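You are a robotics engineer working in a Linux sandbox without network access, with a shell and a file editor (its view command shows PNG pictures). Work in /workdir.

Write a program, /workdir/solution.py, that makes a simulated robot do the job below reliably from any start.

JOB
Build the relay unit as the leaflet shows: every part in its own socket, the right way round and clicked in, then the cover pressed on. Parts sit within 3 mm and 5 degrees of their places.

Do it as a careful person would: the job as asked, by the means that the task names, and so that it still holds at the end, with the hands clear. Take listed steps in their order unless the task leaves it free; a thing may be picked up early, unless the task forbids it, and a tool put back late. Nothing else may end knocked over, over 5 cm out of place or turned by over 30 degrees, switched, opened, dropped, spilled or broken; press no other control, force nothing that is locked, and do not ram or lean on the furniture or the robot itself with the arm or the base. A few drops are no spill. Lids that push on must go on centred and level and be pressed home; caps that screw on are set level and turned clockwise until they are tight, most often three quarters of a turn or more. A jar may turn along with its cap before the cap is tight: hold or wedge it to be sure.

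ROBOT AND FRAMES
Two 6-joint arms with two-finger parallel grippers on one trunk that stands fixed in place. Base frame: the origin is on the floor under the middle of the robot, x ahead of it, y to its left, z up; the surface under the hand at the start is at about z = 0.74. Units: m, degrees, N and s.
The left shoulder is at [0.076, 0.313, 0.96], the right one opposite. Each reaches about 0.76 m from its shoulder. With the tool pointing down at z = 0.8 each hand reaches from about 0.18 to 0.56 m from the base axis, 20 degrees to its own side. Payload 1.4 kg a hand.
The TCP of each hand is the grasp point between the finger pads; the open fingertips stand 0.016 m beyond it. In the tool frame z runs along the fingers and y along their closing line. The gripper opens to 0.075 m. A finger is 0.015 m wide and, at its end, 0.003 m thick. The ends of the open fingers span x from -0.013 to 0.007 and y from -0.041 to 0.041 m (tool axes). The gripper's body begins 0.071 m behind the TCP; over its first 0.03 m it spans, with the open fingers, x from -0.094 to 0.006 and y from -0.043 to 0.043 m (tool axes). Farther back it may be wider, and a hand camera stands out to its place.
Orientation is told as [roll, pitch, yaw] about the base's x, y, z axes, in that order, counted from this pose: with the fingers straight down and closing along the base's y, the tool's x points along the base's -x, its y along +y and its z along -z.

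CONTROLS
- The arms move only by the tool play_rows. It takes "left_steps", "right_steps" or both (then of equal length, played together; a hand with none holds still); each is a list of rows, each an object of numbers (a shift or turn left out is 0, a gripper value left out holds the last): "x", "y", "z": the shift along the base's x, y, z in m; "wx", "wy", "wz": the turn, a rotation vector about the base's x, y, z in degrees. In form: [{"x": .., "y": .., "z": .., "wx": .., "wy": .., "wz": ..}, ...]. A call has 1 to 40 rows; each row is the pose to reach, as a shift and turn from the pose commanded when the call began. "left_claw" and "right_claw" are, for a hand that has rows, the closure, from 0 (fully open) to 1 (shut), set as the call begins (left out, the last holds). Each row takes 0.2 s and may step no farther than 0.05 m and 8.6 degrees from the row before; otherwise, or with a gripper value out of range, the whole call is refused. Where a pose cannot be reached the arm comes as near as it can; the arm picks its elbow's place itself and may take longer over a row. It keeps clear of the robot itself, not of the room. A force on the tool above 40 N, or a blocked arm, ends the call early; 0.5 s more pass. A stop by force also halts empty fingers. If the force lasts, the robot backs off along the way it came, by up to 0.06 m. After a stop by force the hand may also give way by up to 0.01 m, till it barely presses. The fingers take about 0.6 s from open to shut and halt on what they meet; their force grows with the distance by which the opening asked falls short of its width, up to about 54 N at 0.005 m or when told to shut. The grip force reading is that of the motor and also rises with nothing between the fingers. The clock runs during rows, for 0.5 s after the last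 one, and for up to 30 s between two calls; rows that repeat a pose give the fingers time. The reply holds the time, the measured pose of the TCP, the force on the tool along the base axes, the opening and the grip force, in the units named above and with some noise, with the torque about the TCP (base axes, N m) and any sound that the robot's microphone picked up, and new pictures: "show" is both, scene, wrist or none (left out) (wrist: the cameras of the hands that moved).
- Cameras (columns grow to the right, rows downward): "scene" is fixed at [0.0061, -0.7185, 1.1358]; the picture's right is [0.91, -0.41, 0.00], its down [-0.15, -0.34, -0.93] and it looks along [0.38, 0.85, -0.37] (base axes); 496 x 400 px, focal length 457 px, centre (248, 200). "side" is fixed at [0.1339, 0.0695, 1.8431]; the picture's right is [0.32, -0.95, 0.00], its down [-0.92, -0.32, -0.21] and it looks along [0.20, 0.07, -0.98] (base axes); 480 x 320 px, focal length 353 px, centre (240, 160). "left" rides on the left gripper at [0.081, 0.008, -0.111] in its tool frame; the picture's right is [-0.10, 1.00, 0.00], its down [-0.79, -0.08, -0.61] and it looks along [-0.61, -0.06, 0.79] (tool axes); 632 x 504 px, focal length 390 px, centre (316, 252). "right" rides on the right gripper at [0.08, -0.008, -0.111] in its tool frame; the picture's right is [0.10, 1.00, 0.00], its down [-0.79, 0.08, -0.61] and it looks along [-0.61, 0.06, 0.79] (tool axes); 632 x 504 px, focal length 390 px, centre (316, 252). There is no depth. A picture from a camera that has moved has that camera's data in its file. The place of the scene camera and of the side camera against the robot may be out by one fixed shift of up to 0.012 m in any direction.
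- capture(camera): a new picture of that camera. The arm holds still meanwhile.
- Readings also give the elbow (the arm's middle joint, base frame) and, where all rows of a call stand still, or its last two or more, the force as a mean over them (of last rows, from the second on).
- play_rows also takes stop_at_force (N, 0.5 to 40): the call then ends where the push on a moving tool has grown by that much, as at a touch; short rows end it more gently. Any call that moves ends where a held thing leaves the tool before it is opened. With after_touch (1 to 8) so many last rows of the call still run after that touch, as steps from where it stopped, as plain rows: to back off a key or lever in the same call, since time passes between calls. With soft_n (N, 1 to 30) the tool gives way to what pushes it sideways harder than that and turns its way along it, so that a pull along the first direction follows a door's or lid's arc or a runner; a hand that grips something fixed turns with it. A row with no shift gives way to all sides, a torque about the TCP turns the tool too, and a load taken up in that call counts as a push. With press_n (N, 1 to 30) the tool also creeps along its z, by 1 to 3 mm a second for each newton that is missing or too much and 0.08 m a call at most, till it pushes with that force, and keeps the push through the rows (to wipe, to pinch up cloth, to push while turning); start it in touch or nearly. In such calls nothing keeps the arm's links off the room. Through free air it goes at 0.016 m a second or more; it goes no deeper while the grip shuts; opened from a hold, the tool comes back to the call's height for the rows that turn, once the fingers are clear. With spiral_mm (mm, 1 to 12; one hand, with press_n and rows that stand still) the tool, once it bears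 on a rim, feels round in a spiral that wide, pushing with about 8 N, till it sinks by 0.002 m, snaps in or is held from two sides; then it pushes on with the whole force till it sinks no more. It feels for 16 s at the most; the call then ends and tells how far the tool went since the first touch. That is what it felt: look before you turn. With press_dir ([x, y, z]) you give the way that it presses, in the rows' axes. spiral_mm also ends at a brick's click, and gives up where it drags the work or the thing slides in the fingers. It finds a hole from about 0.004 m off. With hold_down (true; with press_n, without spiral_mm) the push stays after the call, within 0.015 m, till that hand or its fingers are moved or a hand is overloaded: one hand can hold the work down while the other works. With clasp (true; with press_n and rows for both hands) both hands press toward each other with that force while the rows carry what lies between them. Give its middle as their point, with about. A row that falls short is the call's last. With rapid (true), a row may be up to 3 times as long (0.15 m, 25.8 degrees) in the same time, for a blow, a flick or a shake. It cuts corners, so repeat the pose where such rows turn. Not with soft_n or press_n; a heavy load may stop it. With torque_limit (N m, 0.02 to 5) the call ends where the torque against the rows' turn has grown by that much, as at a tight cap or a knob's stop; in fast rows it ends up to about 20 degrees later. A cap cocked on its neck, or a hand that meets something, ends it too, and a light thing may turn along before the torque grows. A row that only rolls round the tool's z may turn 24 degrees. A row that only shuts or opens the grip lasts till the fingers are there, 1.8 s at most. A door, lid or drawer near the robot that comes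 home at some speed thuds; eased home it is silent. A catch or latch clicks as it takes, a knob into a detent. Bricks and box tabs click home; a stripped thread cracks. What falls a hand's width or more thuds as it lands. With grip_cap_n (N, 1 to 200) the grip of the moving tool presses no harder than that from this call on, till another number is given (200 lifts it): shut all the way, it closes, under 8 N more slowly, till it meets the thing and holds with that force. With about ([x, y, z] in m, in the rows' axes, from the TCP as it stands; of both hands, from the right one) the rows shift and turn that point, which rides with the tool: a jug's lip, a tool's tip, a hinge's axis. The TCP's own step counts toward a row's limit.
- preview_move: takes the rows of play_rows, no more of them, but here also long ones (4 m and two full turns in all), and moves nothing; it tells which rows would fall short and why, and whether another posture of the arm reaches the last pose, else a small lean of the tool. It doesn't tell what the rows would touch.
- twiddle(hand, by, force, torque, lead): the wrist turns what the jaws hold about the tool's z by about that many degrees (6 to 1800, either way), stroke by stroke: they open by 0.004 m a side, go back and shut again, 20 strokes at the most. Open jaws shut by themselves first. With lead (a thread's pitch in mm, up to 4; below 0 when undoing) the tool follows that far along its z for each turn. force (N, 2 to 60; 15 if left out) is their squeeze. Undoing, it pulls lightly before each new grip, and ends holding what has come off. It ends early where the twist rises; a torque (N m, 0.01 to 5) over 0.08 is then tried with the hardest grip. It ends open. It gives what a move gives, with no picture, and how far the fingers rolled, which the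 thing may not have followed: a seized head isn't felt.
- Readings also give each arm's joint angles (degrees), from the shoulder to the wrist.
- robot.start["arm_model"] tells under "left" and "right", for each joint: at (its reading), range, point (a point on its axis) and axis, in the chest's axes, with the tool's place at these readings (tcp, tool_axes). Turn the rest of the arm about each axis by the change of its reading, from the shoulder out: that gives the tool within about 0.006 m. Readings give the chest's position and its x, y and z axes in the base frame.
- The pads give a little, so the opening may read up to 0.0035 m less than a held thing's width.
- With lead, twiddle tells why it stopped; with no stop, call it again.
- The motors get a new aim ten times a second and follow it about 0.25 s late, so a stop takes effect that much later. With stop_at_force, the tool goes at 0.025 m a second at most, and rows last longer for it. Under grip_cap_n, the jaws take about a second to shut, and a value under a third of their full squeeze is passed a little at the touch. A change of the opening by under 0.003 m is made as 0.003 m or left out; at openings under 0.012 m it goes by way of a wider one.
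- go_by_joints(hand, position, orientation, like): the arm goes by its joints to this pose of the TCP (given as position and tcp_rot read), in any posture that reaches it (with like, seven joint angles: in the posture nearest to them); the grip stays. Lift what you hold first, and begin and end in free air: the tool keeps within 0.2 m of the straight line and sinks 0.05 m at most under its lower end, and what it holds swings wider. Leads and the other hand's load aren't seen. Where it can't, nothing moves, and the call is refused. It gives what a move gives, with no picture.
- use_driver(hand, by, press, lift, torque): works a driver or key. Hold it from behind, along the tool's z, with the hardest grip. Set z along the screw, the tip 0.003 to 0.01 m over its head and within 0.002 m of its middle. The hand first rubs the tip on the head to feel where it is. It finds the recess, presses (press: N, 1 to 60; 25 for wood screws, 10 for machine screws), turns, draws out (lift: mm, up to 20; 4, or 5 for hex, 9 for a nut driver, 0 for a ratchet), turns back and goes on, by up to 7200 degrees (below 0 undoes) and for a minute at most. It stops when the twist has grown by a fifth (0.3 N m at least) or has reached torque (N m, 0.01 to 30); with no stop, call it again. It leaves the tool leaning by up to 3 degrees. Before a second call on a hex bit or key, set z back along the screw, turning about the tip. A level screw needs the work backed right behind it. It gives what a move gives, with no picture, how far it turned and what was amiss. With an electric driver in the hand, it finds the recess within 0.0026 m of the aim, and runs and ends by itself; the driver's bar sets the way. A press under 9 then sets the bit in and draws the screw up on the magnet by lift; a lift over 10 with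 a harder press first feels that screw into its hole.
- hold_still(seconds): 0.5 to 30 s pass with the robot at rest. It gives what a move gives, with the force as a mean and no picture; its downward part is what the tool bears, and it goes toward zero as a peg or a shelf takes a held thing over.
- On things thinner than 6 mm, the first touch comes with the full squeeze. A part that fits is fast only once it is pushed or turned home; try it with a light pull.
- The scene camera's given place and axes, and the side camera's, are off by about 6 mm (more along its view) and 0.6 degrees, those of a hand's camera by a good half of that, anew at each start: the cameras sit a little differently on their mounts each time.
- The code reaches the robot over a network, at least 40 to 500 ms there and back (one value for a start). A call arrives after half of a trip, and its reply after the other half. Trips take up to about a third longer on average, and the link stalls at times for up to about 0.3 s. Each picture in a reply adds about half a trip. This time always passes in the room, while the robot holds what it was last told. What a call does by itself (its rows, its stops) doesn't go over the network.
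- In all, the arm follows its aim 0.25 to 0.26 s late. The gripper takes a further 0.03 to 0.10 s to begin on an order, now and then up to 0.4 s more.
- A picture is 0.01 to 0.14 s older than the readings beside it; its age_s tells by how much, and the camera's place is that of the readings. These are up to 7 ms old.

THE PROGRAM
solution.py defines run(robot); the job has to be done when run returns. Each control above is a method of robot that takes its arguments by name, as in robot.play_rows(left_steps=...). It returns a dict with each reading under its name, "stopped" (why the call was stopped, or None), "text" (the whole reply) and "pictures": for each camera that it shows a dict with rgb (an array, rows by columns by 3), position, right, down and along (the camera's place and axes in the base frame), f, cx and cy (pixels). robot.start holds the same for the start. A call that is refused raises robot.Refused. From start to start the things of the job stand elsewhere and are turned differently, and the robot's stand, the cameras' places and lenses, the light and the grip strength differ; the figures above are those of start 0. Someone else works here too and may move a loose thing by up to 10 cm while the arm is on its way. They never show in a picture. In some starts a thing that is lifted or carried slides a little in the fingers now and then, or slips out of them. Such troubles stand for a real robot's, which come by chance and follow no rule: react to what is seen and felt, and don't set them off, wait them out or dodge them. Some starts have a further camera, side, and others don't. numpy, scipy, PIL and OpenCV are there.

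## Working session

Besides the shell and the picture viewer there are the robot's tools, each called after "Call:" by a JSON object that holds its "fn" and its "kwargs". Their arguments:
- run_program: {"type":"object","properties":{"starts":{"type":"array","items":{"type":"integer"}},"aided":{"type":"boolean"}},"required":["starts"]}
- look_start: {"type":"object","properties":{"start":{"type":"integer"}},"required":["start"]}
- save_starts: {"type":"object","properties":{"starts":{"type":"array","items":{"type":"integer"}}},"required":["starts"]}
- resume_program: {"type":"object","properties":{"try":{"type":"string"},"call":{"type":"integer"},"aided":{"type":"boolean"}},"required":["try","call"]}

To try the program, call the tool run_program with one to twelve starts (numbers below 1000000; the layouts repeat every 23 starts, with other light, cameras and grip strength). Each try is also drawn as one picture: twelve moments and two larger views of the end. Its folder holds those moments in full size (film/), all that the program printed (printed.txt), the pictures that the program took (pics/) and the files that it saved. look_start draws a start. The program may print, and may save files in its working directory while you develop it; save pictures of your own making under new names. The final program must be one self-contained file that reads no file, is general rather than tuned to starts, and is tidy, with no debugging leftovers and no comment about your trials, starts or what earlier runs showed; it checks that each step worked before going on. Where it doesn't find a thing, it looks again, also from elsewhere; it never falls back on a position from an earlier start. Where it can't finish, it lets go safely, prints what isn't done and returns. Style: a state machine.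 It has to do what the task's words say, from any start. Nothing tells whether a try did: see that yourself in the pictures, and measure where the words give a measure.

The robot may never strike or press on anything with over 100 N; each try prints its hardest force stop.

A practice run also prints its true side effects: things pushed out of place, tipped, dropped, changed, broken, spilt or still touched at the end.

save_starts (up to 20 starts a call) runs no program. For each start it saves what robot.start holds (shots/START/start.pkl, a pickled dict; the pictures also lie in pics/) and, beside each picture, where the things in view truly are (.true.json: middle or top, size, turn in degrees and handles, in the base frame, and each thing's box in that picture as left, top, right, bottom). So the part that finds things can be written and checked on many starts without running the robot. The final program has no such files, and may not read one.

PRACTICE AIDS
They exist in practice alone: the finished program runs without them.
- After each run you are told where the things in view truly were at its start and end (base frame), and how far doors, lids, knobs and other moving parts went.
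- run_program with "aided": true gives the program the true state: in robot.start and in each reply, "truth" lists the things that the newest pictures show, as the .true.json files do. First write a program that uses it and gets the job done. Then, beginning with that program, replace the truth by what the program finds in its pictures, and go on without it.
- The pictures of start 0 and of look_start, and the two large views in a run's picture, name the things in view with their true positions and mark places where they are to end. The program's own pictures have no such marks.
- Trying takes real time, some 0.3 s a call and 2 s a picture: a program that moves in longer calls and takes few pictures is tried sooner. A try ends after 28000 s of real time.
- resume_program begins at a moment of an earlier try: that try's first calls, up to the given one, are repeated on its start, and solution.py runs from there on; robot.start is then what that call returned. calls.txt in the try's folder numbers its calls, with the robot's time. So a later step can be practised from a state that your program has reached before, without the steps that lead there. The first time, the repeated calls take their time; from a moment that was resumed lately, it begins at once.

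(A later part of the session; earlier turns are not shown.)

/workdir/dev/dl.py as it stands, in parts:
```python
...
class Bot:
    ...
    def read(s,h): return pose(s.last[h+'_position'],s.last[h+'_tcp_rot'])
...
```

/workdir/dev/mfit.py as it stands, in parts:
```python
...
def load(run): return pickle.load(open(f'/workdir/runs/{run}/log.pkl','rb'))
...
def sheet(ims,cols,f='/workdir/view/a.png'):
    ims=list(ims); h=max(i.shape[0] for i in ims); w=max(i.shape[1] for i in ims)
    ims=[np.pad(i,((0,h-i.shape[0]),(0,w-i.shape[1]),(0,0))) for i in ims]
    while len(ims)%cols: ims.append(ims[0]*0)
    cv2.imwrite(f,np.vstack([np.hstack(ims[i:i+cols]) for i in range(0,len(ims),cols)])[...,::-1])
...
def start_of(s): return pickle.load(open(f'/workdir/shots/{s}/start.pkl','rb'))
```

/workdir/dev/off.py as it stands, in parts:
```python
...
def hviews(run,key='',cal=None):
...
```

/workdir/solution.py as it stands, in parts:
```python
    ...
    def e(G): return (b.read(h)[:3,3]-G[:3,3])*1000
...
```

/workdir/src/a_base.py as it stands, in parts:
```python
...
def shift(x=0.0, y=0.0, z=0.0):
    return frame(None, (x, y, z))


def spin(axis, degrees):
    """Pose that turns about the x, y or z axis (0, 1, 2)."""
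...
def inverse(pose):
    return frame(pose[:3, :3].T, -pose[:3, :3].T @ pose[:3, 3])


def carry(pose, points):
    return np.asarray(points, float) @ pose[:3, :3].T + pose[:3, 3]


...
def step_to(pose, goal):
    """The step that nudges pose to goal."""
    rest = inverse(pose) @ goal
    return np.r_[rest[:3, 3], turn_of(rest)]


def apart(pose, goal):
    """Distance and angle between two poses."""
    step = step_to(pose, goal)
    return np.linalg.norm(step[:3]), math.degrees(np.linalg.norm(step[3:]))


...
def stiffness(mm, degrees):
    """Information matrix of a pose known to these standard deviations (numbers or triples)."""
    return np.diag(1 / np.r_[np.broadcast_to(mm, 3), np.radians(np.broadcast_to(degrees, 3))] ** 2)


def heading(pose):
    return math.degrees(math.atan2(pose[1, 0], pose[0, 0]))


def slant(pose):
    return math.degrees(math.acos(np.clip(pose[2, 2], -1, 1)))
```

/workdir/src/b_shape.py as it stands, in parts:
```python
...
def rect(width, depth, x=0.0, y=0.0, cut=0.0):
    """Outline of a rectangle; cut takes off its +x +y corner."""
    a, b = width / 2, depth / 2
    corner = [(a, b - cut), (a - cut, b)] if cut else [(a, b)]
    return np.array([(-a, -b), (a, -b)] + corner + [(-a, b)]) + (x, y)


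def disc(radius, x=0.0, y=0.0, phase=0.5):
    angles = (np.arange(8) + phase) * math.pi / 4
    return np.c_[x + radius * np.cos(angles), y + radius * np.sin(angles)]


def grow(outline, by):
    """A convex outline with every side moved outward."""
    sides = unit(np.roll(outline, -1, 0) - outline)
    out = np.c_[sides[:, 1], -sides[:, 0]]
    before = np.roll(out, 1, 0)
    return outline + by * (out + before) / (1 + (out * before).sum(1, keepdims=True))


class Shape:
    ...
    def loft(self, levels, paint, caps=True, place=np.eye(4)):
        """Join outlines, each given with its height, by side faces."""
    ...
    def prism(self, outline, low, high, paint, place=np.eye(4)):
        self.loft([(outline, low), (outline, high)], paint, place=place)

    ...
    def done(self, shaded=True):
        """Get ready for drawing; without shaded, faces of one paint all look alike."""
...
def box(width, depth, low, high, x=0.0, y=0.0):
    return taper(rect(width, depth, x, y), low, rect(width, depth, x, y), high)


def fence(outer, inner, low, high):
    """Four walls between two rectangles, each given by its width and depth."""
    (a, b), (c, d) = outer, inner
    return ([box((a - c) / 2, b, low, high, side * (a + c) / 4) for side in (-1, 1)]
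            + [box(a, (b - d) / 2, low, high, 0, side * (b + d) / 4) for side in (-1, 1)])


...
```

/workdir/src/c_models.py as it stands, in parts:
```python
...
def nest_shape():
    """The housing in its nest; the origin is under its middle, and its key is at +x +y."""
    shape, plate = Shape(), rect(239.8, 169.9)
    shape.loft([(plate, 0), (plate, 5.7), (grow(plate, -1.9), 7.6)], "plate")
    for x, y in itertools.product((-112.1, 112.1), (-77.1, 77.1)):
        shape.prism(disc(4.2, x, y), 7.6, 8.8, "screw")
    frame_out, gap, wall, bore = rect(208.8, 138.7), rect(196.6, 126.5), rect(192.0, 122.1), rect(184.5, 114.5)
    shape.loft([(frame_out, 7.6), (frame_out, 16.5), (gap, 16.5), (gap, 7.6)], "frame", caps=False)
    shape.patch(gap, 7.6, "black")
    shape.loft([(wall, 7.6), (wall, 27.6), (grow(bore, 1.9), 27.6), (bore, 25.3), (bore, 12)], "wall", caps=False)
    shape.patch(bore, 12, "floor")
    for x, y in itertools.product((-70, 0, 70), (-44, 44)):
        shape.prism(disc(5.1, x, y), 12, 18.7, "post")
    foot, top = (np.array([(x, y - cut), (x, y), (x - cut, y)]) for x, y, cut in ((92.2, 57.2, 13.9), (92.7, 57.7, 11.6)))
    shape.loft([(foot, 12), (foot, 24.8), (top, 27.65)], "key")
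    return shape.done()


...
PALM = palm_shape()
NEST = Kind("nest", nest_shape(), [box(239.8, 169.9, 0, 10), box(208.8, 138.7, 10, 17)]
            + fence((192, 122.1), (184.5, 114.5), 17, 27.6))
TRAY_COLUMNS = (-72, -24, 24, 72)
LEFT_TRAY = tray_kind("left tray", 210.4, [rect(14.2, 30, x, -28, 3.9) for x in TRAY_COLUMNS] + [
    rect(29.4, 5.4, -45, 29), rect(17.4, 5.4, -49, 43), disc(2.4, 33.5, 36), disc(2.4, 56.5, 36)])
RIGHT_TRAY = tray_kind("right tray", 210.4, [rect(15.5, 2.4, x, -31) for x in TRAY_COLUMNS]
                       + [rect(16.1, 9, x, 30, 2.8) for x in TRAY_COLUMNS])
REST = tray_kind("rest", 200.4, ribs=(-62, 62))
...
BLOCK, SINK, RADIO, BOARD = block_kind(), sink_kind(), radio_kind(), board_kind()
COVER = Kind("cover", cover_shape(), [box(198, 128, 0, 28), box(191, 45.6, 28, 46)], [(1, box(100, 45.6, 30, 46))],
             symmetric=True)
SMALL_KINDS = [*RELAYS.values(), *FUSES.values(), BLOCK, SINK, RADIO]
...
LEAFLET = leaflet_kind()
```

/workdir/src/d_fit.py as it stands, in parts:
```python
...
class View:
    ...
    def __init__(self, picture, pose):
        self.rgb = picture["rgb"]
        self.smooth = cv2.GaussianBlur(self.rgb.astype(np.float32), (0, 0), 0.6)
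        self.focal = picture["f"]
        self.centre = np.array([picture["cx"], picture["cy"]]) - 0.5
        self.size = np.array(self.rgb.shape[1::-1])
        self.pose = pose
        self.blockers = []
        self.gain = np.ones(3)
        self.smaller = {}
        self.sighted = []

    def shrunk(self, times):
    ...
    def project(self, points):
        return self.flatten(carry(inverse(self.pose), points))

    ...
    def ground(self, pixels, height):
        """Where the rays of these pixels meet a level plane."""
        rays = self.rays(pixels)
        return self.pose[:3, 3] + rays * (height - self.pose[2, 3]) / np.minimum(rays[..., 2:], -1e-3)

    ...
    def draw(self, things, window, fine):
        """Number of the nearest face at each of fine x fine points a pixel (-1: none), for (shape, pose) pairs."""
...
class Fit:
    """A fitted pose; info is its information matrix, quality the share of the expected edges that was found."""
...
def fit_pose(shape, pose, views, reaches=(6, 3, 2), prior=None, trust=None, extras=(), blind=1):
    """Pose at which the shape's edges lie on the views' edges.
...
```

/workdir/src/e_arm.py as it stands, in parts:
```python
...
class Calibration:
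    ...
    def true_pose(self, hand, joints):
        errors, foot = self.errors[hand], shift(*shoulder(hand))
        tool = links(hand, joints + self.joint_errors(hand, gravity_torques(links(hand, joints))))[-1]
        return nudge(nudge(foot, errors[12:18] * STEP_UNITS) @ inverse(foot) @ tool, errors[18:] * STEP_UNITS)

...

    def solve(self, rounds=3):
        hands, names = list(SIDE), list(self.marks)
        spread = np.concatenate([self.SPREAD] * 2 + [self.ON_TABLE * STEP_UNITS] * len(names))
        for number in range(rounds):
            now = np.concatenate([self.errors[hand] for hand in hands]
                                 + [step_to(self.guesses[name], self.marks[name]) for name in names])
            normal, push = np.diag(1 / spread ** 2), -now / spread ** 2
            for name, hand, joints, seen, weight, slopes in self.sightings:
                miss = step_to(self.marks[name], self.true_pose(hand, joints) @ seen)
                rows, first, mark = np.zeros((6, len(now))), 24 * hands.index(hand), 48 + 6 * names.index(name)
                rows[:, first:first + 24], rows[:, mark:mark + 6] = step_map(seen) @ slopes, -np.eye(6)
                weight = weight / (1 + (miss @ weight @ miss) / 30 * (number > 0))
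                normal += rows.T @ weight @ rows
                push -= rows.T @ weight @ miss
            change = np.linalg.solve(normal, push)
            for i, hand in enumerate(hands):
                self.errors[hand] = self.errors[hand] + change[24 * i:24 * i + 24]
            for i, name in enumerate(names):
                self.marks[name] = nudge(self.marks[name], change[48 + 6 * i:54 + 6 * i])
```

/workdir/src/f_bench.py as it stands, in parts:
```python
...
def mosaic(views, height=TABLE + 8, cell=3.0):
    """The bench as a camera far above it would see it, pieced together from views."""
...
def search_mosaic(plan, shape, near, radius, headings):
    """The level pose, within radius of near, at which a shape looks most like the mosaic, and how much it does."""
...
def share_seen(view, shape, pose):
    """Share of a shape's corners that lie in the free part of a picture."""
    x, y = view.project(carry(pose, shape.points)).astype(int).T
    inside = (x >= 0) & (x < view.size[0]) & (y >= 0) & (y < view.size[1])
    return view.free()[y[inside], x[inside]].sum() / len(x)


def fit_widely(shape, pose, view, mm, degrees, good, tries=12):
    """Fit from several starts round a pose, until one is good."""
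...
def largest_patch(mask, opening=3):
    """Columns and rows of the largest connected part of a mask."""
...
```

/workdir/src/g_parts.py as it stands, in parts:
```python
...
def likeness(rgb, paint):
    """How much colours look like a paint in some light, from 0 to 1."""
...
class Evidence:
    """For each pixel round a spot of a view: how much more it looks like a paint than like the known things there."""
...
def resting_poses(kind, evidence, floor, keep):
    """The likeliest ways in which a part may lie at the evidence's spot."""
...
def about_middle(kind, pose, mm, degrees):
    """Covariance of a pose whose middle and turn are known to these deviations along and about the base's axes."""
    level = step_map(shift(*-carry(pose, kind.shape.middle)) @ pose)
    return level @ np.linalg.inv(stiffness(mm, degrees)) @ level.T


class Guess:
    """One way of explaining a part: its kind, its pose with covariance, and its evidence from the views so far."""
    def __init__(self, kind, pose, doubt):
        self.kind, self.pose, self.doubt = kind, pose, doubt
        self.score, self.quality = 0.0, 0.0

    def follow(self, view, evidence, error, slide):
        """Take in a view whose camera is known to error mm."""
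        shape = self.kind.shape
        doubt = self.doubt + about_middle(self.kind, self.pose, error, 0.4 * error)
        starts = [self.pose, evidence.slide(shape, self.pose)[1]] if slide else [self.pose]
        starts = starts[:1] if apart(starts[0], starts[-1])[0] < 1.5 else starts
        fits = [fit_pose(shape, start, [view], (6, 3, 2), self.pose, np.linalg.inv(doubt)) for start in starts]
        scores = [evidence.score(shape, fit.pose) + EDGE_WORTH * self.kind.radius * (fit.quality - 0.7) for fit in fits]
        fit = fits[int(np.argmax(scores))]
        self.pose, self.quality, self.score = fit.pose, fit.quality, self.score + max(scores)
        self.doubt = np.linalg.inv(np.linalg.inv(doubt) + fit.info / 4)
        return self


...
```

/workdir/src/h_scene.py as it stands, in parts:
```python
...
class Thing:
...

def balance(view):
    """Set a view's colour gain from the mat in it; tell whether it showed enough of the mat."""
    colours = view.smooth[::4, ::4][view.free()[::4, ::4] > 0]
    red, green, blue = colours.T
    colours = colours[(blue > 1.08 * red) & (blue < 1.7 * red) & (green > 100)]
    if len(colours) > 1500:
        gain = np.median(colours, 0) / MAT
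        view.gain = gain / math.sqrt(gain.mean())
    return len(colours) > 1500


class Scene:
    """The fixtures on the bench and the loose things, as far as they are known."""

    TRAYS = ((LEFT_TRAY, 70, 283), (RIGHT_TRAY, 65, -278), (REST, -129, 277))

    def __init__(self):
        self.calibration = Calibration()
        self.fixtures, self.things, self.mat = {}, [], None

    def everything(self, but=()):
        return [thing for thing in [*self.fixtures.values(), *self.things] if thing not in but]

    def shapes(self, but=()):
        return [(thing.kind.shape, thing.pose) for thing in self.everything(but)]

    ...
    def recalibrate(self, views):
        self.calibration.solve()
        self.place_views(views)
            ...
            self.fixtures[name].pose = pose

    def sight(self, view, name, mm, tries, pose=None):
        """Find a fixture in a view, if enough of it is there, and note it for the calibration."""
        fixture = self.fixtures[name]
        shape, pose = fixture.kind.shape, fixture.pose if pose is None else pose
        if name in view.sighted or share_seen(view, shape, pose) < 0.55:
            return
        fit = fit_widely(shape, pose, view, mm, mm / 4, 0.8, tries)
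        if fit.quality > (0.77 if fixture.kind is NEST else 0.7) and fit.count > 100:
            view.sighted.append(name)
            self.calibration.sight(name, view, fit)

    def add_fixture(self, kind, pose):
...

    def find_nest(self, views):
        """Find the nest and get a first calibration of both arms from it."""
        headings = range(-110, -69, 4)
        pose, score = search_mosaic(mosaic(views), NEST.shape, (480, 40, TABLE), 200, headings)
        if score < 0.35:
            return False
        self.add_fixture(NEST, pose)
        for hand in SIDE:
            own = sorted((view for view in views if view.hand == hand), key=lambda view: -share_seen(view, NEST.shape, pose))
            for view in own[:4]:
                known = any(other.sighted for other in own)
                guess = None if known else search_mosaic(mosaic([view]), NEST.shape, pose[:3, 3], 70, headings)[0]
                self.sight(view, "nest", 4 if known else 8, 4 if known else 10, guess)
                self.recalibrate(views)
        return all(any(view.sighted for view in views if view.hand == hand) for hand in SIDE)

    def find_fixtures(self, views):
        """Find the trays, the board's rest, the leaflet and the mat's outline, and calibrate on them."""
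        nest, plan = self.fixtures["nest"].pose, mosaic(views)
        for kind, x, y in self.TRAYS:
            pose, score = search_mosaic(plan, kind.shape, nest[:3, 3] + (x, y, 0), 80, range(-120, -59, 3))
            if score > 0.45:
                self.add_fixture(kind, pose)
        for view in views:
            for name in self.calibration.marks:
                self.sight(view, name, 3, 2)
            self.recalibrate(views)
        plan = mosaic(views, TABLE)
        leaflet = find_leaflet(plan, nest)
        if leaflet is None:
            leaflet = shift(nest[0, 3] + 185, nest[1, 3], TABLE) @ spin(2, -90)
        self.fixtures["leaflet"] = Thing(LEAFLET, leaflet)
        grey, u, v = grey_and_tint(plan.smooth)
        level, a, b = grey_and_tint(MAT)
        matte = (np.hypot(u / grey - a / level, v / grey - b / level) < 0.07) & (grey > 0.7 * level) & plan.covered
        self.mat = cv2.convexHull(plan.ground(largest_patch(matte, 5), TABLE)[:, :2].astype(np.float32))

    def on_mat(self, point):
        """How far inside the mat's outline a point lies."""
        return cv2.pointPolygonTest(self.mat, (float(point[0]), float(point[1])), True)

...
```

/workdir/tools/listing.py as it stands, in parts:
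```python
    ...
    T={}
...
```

View /workdir/view/a.png

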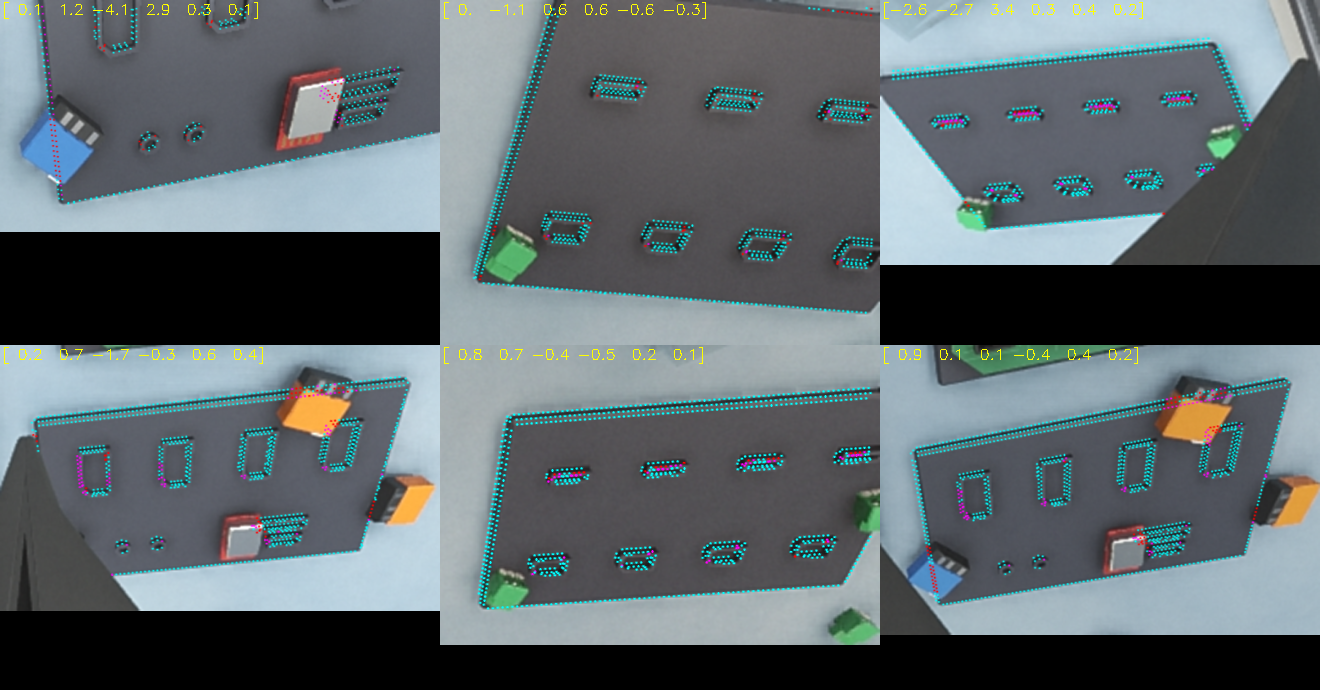

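```bash
cd /workdir; python - <<'E'
s=open('src/c_models.py').read()
a=s.index('    shape.loft([(plate, 0)'); b=s.index('    return shape.done()',a)
s=s[:a]+'''    shape.loft([(grow(plate, -1.9), 0), (plate, 1.9), (plate, 8.1), (grow(plate, -1.9), 10)], "plate")
    for x, y in itertools.product((-112.1, 112.1), (-77.1, 77.1)):
        shape.prism(disc(4.2, x, y), 10, 11.2, "screw")
    frame_out, gap, wall, bore = rect(208.8, 138.7), rect(196.6, 126.5), rect(192.0, 122.1), rect(184.5, 114.5)
    shape.loft([(frame_out, 10), (frame_out, 18.9), (gap, 18.9), (gap, 10)], "frame", caps=False)
    shape.patch(gap, 10, "black")
    shape.loft([(wall, 10), (wall, 30), (grow(bore, 1.9), 30), (bore, 27.7), (bore, 14.4)], "wall", caps=False)
    shape.patch(bore, 14.4, "floor")
    for x, y in itertools.product((-70, 0, 70), (-44, 44)):
        shape.prism(disc(5.1, x, y), 14.4, 21.1, "post")
    foot, top = (np.array([(x, y - cut), (x, y), (x - cut, y)]) for x, y, cut in ((92.2, 57.2, 13.9), (92.7, 57.7, 11.6)))
    shape.loft([(foot, 14.4), (foot, 27.2), (top, 30.05)], "key")
'''+s[b:]
s=s.replace("box(208.8, 138.7, 10, 17)]\n            + fence((192, 122.1), (184.5, 114.5), 17, 27.6))","box(208.8, 138.7, 10, 19)]\n            + fence((192, 122.1), (184.5, 114.5), 19, 30))")
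open('src/c_models.py','w').write(s)

s=open('src/h_scene.py').read()
a=s.index('    def find_nest'); b=s.index('        plan = mosaic(views, TABLE)')
s=s[:a]+'''    def find_nest(self, views):
        """Find the nest and get a first calibration of both arms from it."""
        for hand in SIDE:
            own = [view for view in views if view.hand == hand]
            hints = [(*search_mosaic(mosaic([view]), NEST.shape, (480, 40, TABLE), 200, range(-106, -73, 4)), view)
                     for view in own]
            for pose, _, view in sorted(hints, key=lambda hint: -hint[1])[:6]:
                fit = fit_widely(NEST.shape, pose, view, 8, 2, 0.8, 8)
                if fit.quality > 0.77 and share_seen(view, NEST.shape, fit.pose) > 0.5:
                    if "nest" not in self.fixtures:
                        self.add_fixture(NEST, fit.pose)
                    self.calibration.sight("nest", view, fit)
                    break
            else:
                return False
            self.recalibrate(views)
            for view in own:
                self.sight(view, "nest", 4, 3)
                self.recalibrate(views)
        return True

    def find_fixtures(self, views):
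        """Find the trays, the board's rest, the leaflet and the mat's outline, and calibrate on them."""
        nest, plan = self.fixtures["nest"].pose, mosaic(views)
        for kind, x, y in self.TRAYS:
            pose, score = search_mosaic(plan, kind.shape, (nest[0, 3] + x, nest[1, 3] + y, TABLE), 80, range(-120, -59, 3))
            if score > 0.45 and kind is not REST:
                self.add_fixture(kind, pose)
        for view in views:
            for name in self.calibration.marks:
                self.sight(view, name, 3, 2)
            self.recalibrate(views)
        self.find_rest(views)
'''+s[b:]
s=s.replace('''        if name in view.sighted or share_seen(view, shape, pose) < 0.55:
            return
''','''        if self.calibration.has_seen(name, view) or share_seen(view, shape, pose) < 0.55:
            return
''').replace("            view.sighted.append(name)\n","").replace("def sight(self, view, name, mm, tries, pose=None):","def sight(self, view, name, mm, tries):").replace("fixture.pose if pose is None else pose","fixture.pose")
s=s.replace("(LEFT_TRAY, 70, 283), (RIGHT_TRAY, 65, -278), (REST, -129, 277))","(LEFT_TRAY, 70, 283), (RIGHT_TRAY, 65, -278))").replace("if score > 0.45 and kind is not REST:","if score > 0.45:")
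s=s.replace('''    def on_mat(''','''    def find_rest(self, views):
        near = carry(shift(*self.fixtures["nest"].pose[:2, 3]), (-129, 277, TABLE))
        pose, score = search_mosaic(mosaic(views), REST.shape, near, 80, range(-120, -59, 3))
        if score > 0.35:
            self.fixtures["rest"] = Thing(REST, pose)

    def replace(self, kind, pose):
        """Note where the only thing of a kind now is (None: unknown)."""
        self.things = [thing for thing in self.things if thing.kind is not kind]
        if pose is not None:
            self.things.append(Thing(kind, pose))
            return self.things[-1]

    def find_board(self, views):
        plan = mosaic(views, TABLE + 16)
        patch = largest_patch(cv2.blur(likeness(plan.smooth, "pcb"), (7, 7)) > 0.3, 7)
        if len(patch) > 500:
            near = plan.ground(patch.mean(0), TABLE + 16)
            pose, _ = search_mosaic(plan, BOARD.shape, near, 40, range(0, 360, 6))
            for view in sorted(views, key=lambda view: -share_seen(view, BOARD.shape, pose))[:4]:
                fit = fit_widely(BOARD.shape, pose, view, 6, 4, 0.8, 8)
                if fit.quality > 0.75:
                    return self.replace(BOARD, fit.pose)
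        return self.replace(BOARD, None)

    def find_cover(self, views):
        """Look for two thin dark lines side by side."""
        others = self.shapes([thing for thing in self.things if thing.kind is COVER])
        best = Fit(None, None, 0.72, [])
        for pose in strip_pairs(views, others):
            for view in sorted(views, key=lambda view: -strips_shown(view, pose))[:2]:
                fit = fit_pose(COVER.shape, pose, [view], (10, 5, 3, 2), pose, stiffness((8, 4, 1.5), (0.5, 0.5, 4)), blind=2)
                if fit.quality > best.quality and fit.count > 40:
                    best = fit
            if best.quality > 0.8:
                break
        return self.replace(COVER, best.pose)

    def on_mat(''')
s+='''
    def evidence(self, view, middle, radius, but):
        return Evidence(view, middle, radius, self.shapes(but))

    def identify(self, view, colour, point, keep):
        """The guesses that explain a patch of colour, the best first."""
        kinds, guesses = [kind for kind in SMALL_KINDS if kind.colour == colour], []
        pixel = view.project(point)
        floor = self.floor(view.ground(pixel, self.floor(point) + 8))
        evidence = self.evidence(view, view.ground(pixel, floor + 8), max(kind.radius for kind in kinds), ())
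        for kind in kinds if evidence.valid else ():
            for pose in resting_poses(kind, evidence, floor, keep):
                guess = Guess(kind, pose, about_middle(kind, pose, (8, 8, 3), (8, 8, 15)))
                guesses.append(guess.follow(view, evidence, 0.1, False))
        return guesses

    def find_parts(self, view, centre, radius, keep=6):
        """Add the parts that a view shows round a point and that aren't known yet."""
        tried = []
        while True:
            blobs = [(area, colour, point) for area, colour, point in self.blobs(view)
                     if np.linalg.norm((point - centre)[:2]) < radius
                     and all(colour != old or np.linalg.norm(point - place) > 10 for old, place in tried)]
            if not blobs:
                return
            _, colour, point = max(blobs, key=lambda blob: blob[0] * (0.05 if blob[1] == "fin" else 1))
            tried.append((colour, point))
            guesses = self.identify(view, colour, point, keep)
            if guesses:
                part = Part(guesses)
                if part.plausible and all(np.linalg.norm(part.middle - other.middle) > 9 for other in self.things):
                    self.things.append(part)

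    def review(self, part, view):
        """Weigh a part's guesses by one more view; tell whether the view shows it."""
        evidence = self.evidence(view, part.middle, part.kind.radius, [part])
        if not evidence.valid:
            return False
        part.settle([guess.follow(view, evidence, 1.5, True) for guess in part.guesses])
        return part.plausible
'''
s=s.replace('''def balance(view):''','''class Part(Thing):
    """A small part, with all the guesses that may still explain it."""

    def __init__(self, guesses):
        super().__init__(None, None)
        self.settle(guesses)

    def settle(self, guesses):
        self.guesses = []
        for guess in sorted(guesses, key=lambda guess: -guess.score):
            if all(not guess.same(other) for other in self.guesses):
                self.guesses.append(guess)
        best = self.guesses[0]
        self.guesses = [guess for guess in self.guesses[:6] if guess.score > best.score - 900]
        self.kind, self.pose = best.kind, best.pose
        self.lead = min([best.score - guess.score for guess in self.guesses[1:]], default=900)
        self.plausible = best.quality > 0.6 and best.latest > 0


def balance(view):''')
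open('src/h_scene.py','w').write(s)

s=open('src/g_parts.py').read()
s=s.replace("self.score, self.quality = 0.0, 0.0","self.score, self.latest, self.quality = 0.0, 0.0, 0.0\n\n    def same(self, other):\n        return self.kind is other.kind and any(apart(self.pose @ twin, other.pose)[1] < 15 for twin in self.kind.twins)")
s=s.replace("self.pose, self.quality, self.score = fit.pose, fit.quality, self.score + max(scores)","self.pose, self.quality, self.latest = fit.pose, fit.quality, max(scores)\n        self.score += self.latest")
open('src/g_parts.py','w').write(s)
s=open('src/d_fit.py').read()
s=s.replace("        self.sighted = []\n","")
open('src/d_fit.py','w').write(s)
s=open('src/e_arm.py').read()
s=s.replace('''    def solve(self''','''    def has_seen(self, name, view):
        return any(name == sighting[0] and view.joints is sighting[2] for sighting in self.sightings)

    def solve(self''')
open('src/e_arm.py','w').write(s)
s=open('src/f_bench.py').read()
s+='''

def strip_pairs(views, others, count=4):
    """Poses of the cover at which the views show two thin dark lines where its grip strips would be."""
    cell = 2.0
    plan = mosaic(views, TABLE + 40, cell)
    lines = cv2.morphologyEx(np.log(plan.smooth.mean(2) + 20), cv2.MORPH_BLACKHAT, np.ones((7, 7)))
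    things = [(shape, inverse(plan.pose) @ pose) for shape, pose in others]
    taken = cv2.dilate((plan.draw(things, (0, 0, *plan.size), 1) >= 0).astype(np.uint8), np.ones((9, 9)))
    lines = np.minimum(lines, 0.2) * (taken == 0) * plan.covered
    lines, found = np.pad(lines.astype(np.float32), 40), []
    for angle in range(0, 180, 3):
        pose = shift(500, 50, TABLE) @ spin(2, angle)
        sums = []
        for y in (-22.6, 22.6):
            ends = plan.project(carry(pose, [(-50, y, 40), (50, y, 40)])) - plan.project(carry(pose, (0, 0, 40)))
            sums.append(np.mean([lines[40 + row:row - 40, 40 + column:column - 40]
                                 for column, row in np.round(np.linspace(*ends, 17)).astype(int)], 0))
        _, score, _, spot = cv2.minMaxLoc(cv2.blur(np.minimum(*sums), (2, 2)))
        found.append((score, shift(*plan.ground(spot, TABLE + 40)[:2], TABLE) @ spin(2, angle)))
    poses = []
    for _, pose in sorted(found, key=lambda pair: -pair[0]):
        if len(poses) < count and all(apart(pose, other)[0] > 20 for other in poses):
            poses.append(pose)
    return poses


def strips_shown(view, pose):
    """How well a view shows the cover's strips: best whole, near and from the side."""
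    x, y, z = carry(inverse(pose), view.pose[:3, 3]) - (0, 0, 40)
    return share_seen(view, COVER.shape, pose) ** 4 * min(abs(y) - 20, z) / (x * x + y * y + z * z)
'''
open('src/f_bench.py','w').write(s)
E
cd dev; cat > t19.py <<'E'
from off import *
import json,glob
def truth(s):
    T={}
    for f in glob.glob(f'/workdir/shots/{s}/pics/*.true.json'):
        d=json.load(open(f))
        for t in (d if isinstance(d,list) else d['things']): T[t['name'],tuple(t['centre'])]=t
    return list(T.values())
def compare(th,T):
    c=[t for t in T if th.kind.name in t['name']]
    if not c: return f'{th.kind.name}: none true',None
    t=min(c,key=lambda t:np.linalg.norm(np.array(t['centre'])*1000-th.middle)); e=th.middle-np.array(t['centre'])*1000
    return f"{th.kind.name[:8]} {e.round().astype(int)} t{slant(th.pose):.0f}/{t['tilt']}",(t,e)
if __name__=='__main__':
  for s in map(int,sys.argv[1:]):
    t0=time.time(); sc=Scene(); V=hviews(f'006_start{s}','',sc.calibration); T=truth(s)
    for v in V: balance(v)
    ok=sc.find_nest(V)
    if not ok: print(s,'no nest'); continue
    sc.find_fixtures(V); t1=time.time(); b=sc.find_board(V); c=sc.find_cover(V); t2=time.time()
    print(s,'%.0f %.0fs'%(t1-t0,t2-t1),len(sc.calibration.sightings),[float((m[2,3]-TABLE).round(1)) for m in sc.calibration.marks.values()],[compare(x,T)[0]+' %.0f/%.0f'%(heading(x.pose),compare(x,T)[1][0]['yaw']) if x else None for x in(b,c)])
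    pickle.dump((sc.calibration,{n:(t.kind.name,t.pose) for n,t in sc.fixtures.items()},[(t.kind.name,t.pose) for t in sc.things],sc.mat),open(f'sc_{s}.pkl','wb'))
E
cat >> off.py <<'E'
KIND={k.name:k for k in [NEST,LEFT_TRAY,RIGHT_TRAY,REST,LEAFLET,BOARD,COVER]+SMALL_KINDS}
def scene_of(s):
    sc=Scene(); sc.calibration,f,t,sc.mat=pickle.load(open(f'/workdir/dev/sc_{s}.pkl','rb')); sc.fixtures={n:Thing(KIND[k],p) for n,(k,p) in f.items()}; sc.things=[Thing(KIND[k],p) for k,p in t]; return sc
E
python t19.py 0 1 2 3 4 5 > a.txt & python t19.py 6 7 8 9 10 11; wait; cat a.txt
```

```text
6 6 1s 13 [-0.0, -0.2, 0.2] [None, 'cover [-19  -7  19] t0/0 84/-94']
7 7 1s 18 [-0.0, -0.0, 0.1] ['board [ 9 -8  1] t8/8 -83/-81', 'cover [-6 -7 18] t0/0 80/81']
8 6 1s 20 [-0.1, 0.2, -0.1] [None, 'cover [-9  0 19] t0/0 68/-112']
9 6 4s 20 [-0.2, -0.4, 0.6] [None, 'cover [21 16 19] t1/0 104/-79']
10 6 2s 17 [-0.1, 0.1, 0.0] ['board [-7  4  0] t11/11 -12/-13', 'cover [ 0  4 19] t0/0 90/-91']
11 6 2s 20 [0.1, -0.6, 0.2] ['board [-5  5  0] t7/7 92/91', 'cover [ 4  5 19] t0/0 83/82']
0 7 2s 24 [-0.0, -0.4, 0.5] ['board [-17   3   0] t0/0 -55/-57', 'cover [ 0  5 20] t0/0 94/92']
1 6 2s 20 [-0.5, -0.3, 0.4] ['board [ 5 -5  0] t0/0 -98/-97', 'cover [-4 -3 17] t0/0 64/-115']
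2 7 1s 25 [-0.3, -0.6, 0.3] ['board [7 0 0] t1/0 -90/-90', 'cover [ 3 -1 18] t0/0 113/-67']
3 6 1s 20 [-0.5, 0.3, 0.1] [None, 'cover [ 5  9 19] t0/0 115/114']
4 7 4s 16 [-0.0, -0.6, 0.6] [None, 'cover [-7 -8 19] t0/0 93/-86']
5 6 1s 15 [-0.2, 0.2, -0.1] ['board [-7  2  2] t0/0 -73/-74', 'cover [-7  1 18] t1/0 -0/0']
```

```bash
cd /workdir/dev; cat > t21.py <<'E'
from t19 import *
ims=[]
for s in map(int,sys.argv[1:]):
    sc=scene_of(s); V=hviews(f'006_start{s}','',sc.calibration); T=truth(s); t0=time.time()
    for v in V: balance(v)
    for v in sorted(V,key=lambda v:v.pose[2,3]): sc.find_parts(v,v.pose[:3,3],330,3)
    P=[t for t in sc.things if t.kind.small]
    print(s,'%.0fs'%(time.time()-t0),len(P),{h:sc.calibration.errors[h][[0,1,2,3,4,5,15,16,17]].round(1).tolist() for h in SIDE})
    print('   ','; '.join(compare(p,T)[0]+' %.0f'%p.guesses[0].score for p in P))
    plan=mosaic(V,TABLE+10,2.); im=plan.rgb.copy()
    for t in T: cv2.circle(im,tuple(plan.project(np.array(t['centre'])*1000).astype(int)),12,(255,0,0),1)
    for p in sc.things: cv2.drawMarker(im,tuple(plan.project(p.middle).astype(int)),(255,255,0),0,8)
    cv2.polylines(im,[plan.project(np.c_[sc.mat[:,0],np.full(len(sc.mat),TABLE)]).astype(int)],True,(255,0,255)); ims.append(im)
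sheet(ims,2)
E
python t21.py 8 9 6 0
```

```text
8 38s 29 {'left': [0.7, -1.1, 0.2, 1.5, -1.9, -1.9, 0.4, -0.7, 0.0], 'right': [0.3, -0.0, 0.1, 2.1, 0.6, -3.5, 0.3, -0.5, 0.0]}
    terminal [-9  2 -3] t90/90 974; green fu [-9  0  1] t82/90 513; terminal [-9  1 -1] t86/90 538; terminal [-10   1  -1] t89/90 927; yellow f [-11   0   1] t90/90 547; red fuse [-8 -5  0] t95/90 308; blue rel [-10   2   0] t91/90 2120; blue fus [-10  -1  -1] t90/90 592; terminal [-9 -1 -1] t88/90 813; blue rel [-12  -2   5] t91/90 1733; orange r [-13  -1   1] t90/90 1674; radio mo [-10   0  -3] t179/180 1404; heat sin [-14   2   7] t82/26 179; yellow f [-160  452    2] t96/90 507; orange r [-13   1   3] t84/90 1259; green fu [-185  851    6] t9/90 36; blue rel [-200  113    6] t4/90 904; green fu [-265  864    9] t9/90 149; yellow f [-305  401   15] t5/90 346; red fuse [-17 249  15] t7/90 377; green fu [-164  744   16] t12/90 73; terminal [ -4 498   6] t166/90 381; green fu [-176  862    8] t170/90 100; blue fus [-87 547   1] t90/90 147; terminal [ 22 386  11] t87/90 389; green fu [-148  741    6] t163/90 113; heat sin [-185  322   -7] t8/26 301; heat sin [-182  293    1] t97/26 61; heat sin [-121  526   -5] t89/26 189
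9 16s 20 {'left': [2.3, -0.3, -0.0, 0.7, 1.0, -0.6, 0.2, -0.6, 0.0], 'right': [2.4, -0.8, -0.3, -4.7, -0.3, 1.0, 0.1, -0.4, 0.0]}
    green fu [ 28 -66   8] t2/90 381; green fu [17 21  1] t92/90 839; terminal [13 21  0] t91/90 764; green fu [ 35 -51   8] t87/90 456; heat sin [1 8 2] t90/0 1252; terminal [26 30  0] t90/90 993; blue rel [ 0 28  0] t87/90 1611; terminal [12 12 -2] t86/90 1143; yellow f [15 16  0] t90/90 713; blue rel [-4 25  2] t85/90 1734; red fuse [-80 670   8] t5/90 609; orange r [-6 20  3] t76/73 1660; green fu [-91 454   7] t177/90 146; yellow f [ -8 431  15] t16/90 209; red fuse [-320  612   16] t10/90 311; blue fus [-384  547    8] t87/90 324; heat sin [-82 258  -1] t167/0 324; blue fus [-349  578    9] t89/90 649; blue rel [-258   36    8] t8/90 423; heat sin [  4 569   1] t91/0 99
6 22s 25 {'left': [-2.3, 0.0, 0.1, -0.5, 2.6, -4.9, 0.1, -0.5, -0.0], 'right': [-2.4, -0.9, -0.1, 3.4, 1.9, 1.6, -0.2, -0.0, -0.0]}
    blue rel [ -4 -13   4] t92/90 2160; orange r [  2 -17   0] t92/90 2266; blue rel [ -2 -10   1] t104/106 1963; terminal [ 78 287   0] t95/90 619; red fuse [ 68 506  -7] t107/90 621; heat sin [ -6 -12   5] t85/0 618; green fu [-230  526    8] t178/90 128; red fuse [-16 -15   1] t93/90 876; red fuse [-227  353   -1] t92/90 40; orange r [ 0 -9 -2] t108/108 2488; blue fus [-19 -13   1] t84/90 789; terminal [-19 -12  -1] t94/90 1005; terminal [-22 -13  -1] t88/90 994; yellow f [-19 -10  -1] t91/90 875; green fu [-20 -15   0] t93/90 539; blue rel [-150  -22    9] t8/106 908; blue fus [-236  541    8] t3/90 349; yellow f [-149  528   15] t13/90 397; blue fus [-286  558    7] t10/90 357; heat sin [-293   68   14] t95/0 335; blue fus [-233  517    2] t87/90 202; terminal [-11  -8  -2] t86/90 1007; terminal [-13 -11  -2] t92/90 899; blue fus [-222  547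    0] t97/90 152; heat sin [-182  515    0] t90/0 135
0 13s 14 {'left': [2.0, -0.2, -0.0, 2.2, -2.5, -0.4, 0.3, -0.8, 0.0], 'right': [1.0, -0.6, 0.1, -0.6, 1.1, 1.7, -0.3, -0.9, 0.0]}
    terminal [-1  8 -1] t91/90 1044; terminal [-6  5 -2] t88/90 962; green fu [ 2 11  0] t90/90 715; terminal [ 0 12 -1] t89/90 767; yellow f [-6 11  1] t91/90 580; blue fus [ 3 11  0] t86/90 562; radio mo [-9 11 -1] t2/0 505; blue rel [-14   8   3] t91/90 2481; blue rel [-11   8  -1] t113/112 2566; orange r [-14  11  -2] t91/91 2656; heat sin [-23   8   5] t88/0 855; terminal [-6  4  0] t88/90 882; red fuse [-2  5  0] t91/90 752; heat sin [ -233 -1062     1] t90/0 98
```

View /workdir/view/a.png

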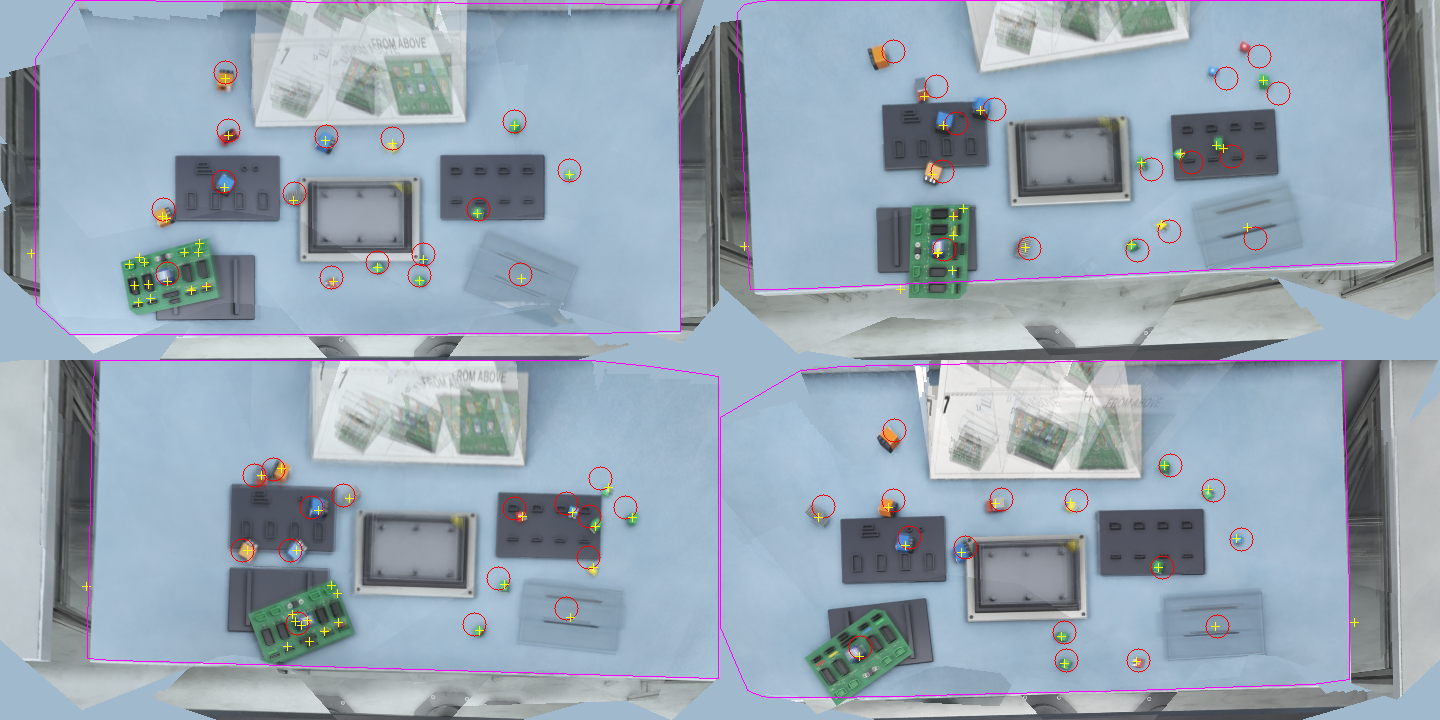

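```bash
cd /workdir/dev; cat > t22.py <<'E'
from t19 import *
for s in map(int,sys.argv[1:]):
    sc=scene_of(s); V=hviews(f'006_start{s}','',sc.calibration); T=truth(s); A=[];B=[]
    for v in V:
        balance(v)
        for a,c,p in sc.blobs(v):
            w={'green':('terminal','green'),'red':('red',),'fin':('zzz',)}.get(c,(c,))
            for t in T:
                q=np.array(t['centre'])*1000; p2=v.ground(v.project(p),q[2]+2)
                if any(x in t['name'] for x in w) and np.linalg.norm(p2-q)<42 and q[2]<752 and np.linalg.norm(p2-v.pose[:3,3])<420: A.append(q[:2]-(60,0)); B.append((p2-q)[:2])
    A=np.array(A);B=np.array(B); J=np.zeros((len(A),2,3)); J[:,0,0]=J[:,1,1]=1; J[:,0,2]=-A[:,1]*.01745; J[:,1,2]=A[:,0]*.01745; w=np.ones(len(A))
    for _ in range(8):
        x=np.linalg.lstsq((J*w[:,None,None]).reshape(-1,3),(B*w[:,None]).ravel(),rcond=None)[0]; r=np.linalg.norm(B-J@x,axis=1); w=1/(1+(r/4)**2)
    e=sc.calibration.errors; st=start_of(s)
    print(s,'rigid',x,'res %.1f'%np.median(r),'pan',e['left'][0].round(1),e['right'][0].round(1),'foot',e['left'][12:15],e['right'][12:15],st['chest position'],st['chest axes'][0])
E
python t22.py 0 1 2 3 4 5 > a.txt & python t22.py 6 7 8 9 10 11; wait; cat a.txt; python ../tools/listing.py 9 32 8 31| grep -E "board|cover"
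```

```text
6 rigid [-7.77  1.86 -1.64] res 2.1 pan -2.3 -2.4 foot [-0.18  0.32 -0.25] [ 0.15 -0.27  0.3 ] [-0.0, 0.0, 0.96] [1.0, 0.0, 0.0]
7 rigid [-0.92 -5.43 -0.35] res 1.0 pan -1.3 -0.9 foot [-0.07 -0.56 -0.16] [0.11 0.53 0.08] [-0.0, 0.0, 0.96] [1.0, 0.0, 0.0]
8 rigid [-10.16  -1.67   0.46] res 3.4 pan 0.7 0.3 foot [0.05 0.87 0.26] [-0.16 -0.85  0.18] [-0.0002, 0.0, 0.9601] [1.0, 0.0, 0.0]
9 rigid [7.81 0.27 2.76] res 2.0 pan 2.3 2.4 foot [ 0.12 -0.63  0.12] [-0.14  0.64 -0.05] [-0.0001, 0.0001, 0.96] [1.0, 0.0, 0.0]
10 rigid [-4.17  1.03  0.79] res 2.6 pan 0.5 0.2 foot [ 0.07  0.86 -0.1 ] [-0.04 -0.86 -0.04] [-0.0001, 0.0, 0.9599] [1.0, 0.0, 0.0]
11 rigid [-1.11  0.81  1.02] res 2.7 pan 1.1 1.5 foot [ 0.16 -1.49  0.08] [-0.12  1.47  0.6 ] [0.0, -0.0001, 0.96] [1.0, 0.0, 0.0]
0 rigid [-3.93 -3.73  1.68] res 2.3 pan 2.0 1.0 foot [0.25 1.94 0.07] [-0.1  -2.01  0.24] [-0.0001, -0.0001, 0.96] [1.0, 0.0, 0.0]
1 rigid [-0.62  0.05 -0.88] res 3.2 pan -0.9 -1.3 foot [-0.08  1.   -0.04] [ 0.14 -0.99  1.21] [0.0001, 0.0, 0.9601] [1.0, 0.0, 0.0]
2 rigid [ 5.8  -0.38 -0.42] res 5.3 pan -1.0 -0.5 foot [-0.05 -0.28  1.  ] [-0.01  0.23  0.43] [-0.0001, 0.0001, 0.9598] [1.0, 0.0, 0.0]
3 rigid [3.09 1.94 1.26] res 3.0 pan 1.0 0.7 foot [0.22 2.4  0.08] [-0.06 -2.45  0.14] [-0.0, 0.0001, 0.9601] [1.0, 0.0, 0.0]
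4 rigid [ 1.62 -1.09 -1.34] res 1.9 pan -1.2 -1.8 foot [-0.11 -0.25 -0.01] [0.07 0.26 0.28] [0.0001, -0.0002, 0.96] [1.0, 0.0, 0.0]
5 rigid [-7.98 -1.77  0.49] res 3.0 pan 0.2 -0.0 foot [ 0.01 -0.25  0.14] [-0.    0.24  0.3 ] [0.0001, -0.0, 0.96] [1.0, 0.0, 0.0]
  clear cover      [0.383, -0.301, 0.763] [0.198, 0.128, 0.046] -79.0 0 [0.74, 0.786] 
  relay board      [0.36, 0.32, 0.766] [0.184, 0.114, 0.026] 175.0 5 [0.748, 0.784] 
  clear cover      [0.383, -0.301, 0.763] [0.198, 0.128, 0.046] -79.0 0 [0.74, 0.786] 
  relay board      [0.36, 0.32, 0.766] [0.184, 0.114, 0.026] 175.0 5 [0.748, 0.784] 
  clear cover      [0.311, -0.272, 0.763] [0.198, 0.128, 0.046] -112.0 0 [0.74, 0.786] 
  relay board      [0.313, 0.434, 0.768] [0.184, 0.114, 0.026] 101.0 9 [0.74, 0.795] 
  clear cover      [0.311, -0.272, 0.763] [0.198, 0.128, 0.046] -112.0 0 [0.74, 0.786] 
  relay board      [0.313, 0.434, 0.768] [0.184, 0.114, 0.026] 101.0 9 [0.74, 0.795] 
```

```bash
cd /workdir/dev; cat > t23.py <<'E'
from t19 import *
for name,pan,foot in(('old',1.5,(1,1,1.5)),('wide',.4,(8,8,4))):
  X=[];C=[]
  for s in range(12):
    c=scene_of(s).calibration; c.SPREAD=c.SPREAD.copy(); c.SPREAD[0]=pan; c.SPREAD[12:15]=foot; c.solve(6)
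    chi=[(lambda m:m@w@m)(step_to(c.marks[n],c.true_pose(h,j)@seen)) for n,h,j,seen,w,_ in c.sightings]
    X+=[c.errors['left'],c.errors['right']]; C.append(np.mean(np.minimum(chi,30)))
    if name=='wide': print(s,c.errors['left'][[0,12,13,14]],c.errors['right'][[0,12,13,14]])
  print(name,np.array(C),'\n mean',np.mean(X,0),'\n sd',np.std(X,0))
E
python t23.py
```

```text
old [ 4.88  4.36  8.02  7.22  7.47  3.56  5.96  7.03 14.52  4.76  3.83  5.43] 
 mean [ 0.01 -0.36  0.03 -0.04  0.55 -0.57  0.    0.03 -0.02 -0.04  0.01  0.    0.01 -0.    0.2  -0.   -0.77  0.   -0.13  0.06 -0.04 -0.01 -0.1  -0.02] 
 sd [1.35 0.35 0.13 1.8  1.23 1.98 0.   0.02 0.06 0.24 0.02 0.   0.12 1.13 0.33 0.23 0.3  0.02 0.54 0.2  0.37 0.17 0.11 0.06]
0 [ 0.45  8.6   1.06 -0.06] [-0.21 -6.62 -5.1   1.98]
1 [ 0.01 -4.46  1.31 -0.06] [-0.21  6.25 -2.21  3.9 ]
2 [-0.28 -5.6  -2.6   3.14] [ 0.1   1.55 -1.8   1.81]
3 [ 0.06 -0.03  2.78  1.1 ] [ 0.01 -9.4  -5.63  0.56]
4 [ 0.09 -7.74 -0.93 -0.06] [-0.39  6.02  0.01  1.39]
5 [ 0.1   1.01 -0.56  0.69] [-0.09  0.33  0.34  1.59]
6 [ -0.29 -13.1    1.24  -0.59] [-0.17  9.9  -1.24  1.59]
7 [-0.21 -3.94 -2.79 -0.9 ] [ 0.02  6.79 -0.23  0.29]
8 [0.17 0.11 2.48 1.55] [-0.11 -5.59 -0.46  1.15]
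9 [ 0.19 10.6   0.95  0.59] [  0.27 -11.19   3.42  -0.4 ]
10 [ 0.08  1.68  1.78 -0.61] [-0.05 -1.81 -1.53  0.35]
11 [-0.05  5.76 -2.18  0.11] [ 0.19 -7.34  2.83  2.36]
wide [ 4.76  4.26  7.93  6.96  7.44  3.54  5.89  6.95 14.6   4.72  3.72  5.29] 
 mean [-0.01 -0.32  0.07 -0.17  0.55 -0.57  0.    0.03 -0.01 -0.04  0.01  0.   -0.76 -0.38  0.89  0.   -0.78 -0.   -0.14  0.06  0.06 -0.01 -0.1  -0.02] 
 sd [0.2  0.37 0.17 1.77 1.23 2.04 0.   0.02 0.06 0.24 0.02 0.   6.69 2.32 1.18 0.21 0.31 0.05 0.54 0.15 0.29 0.16 0.11 0.05]
```

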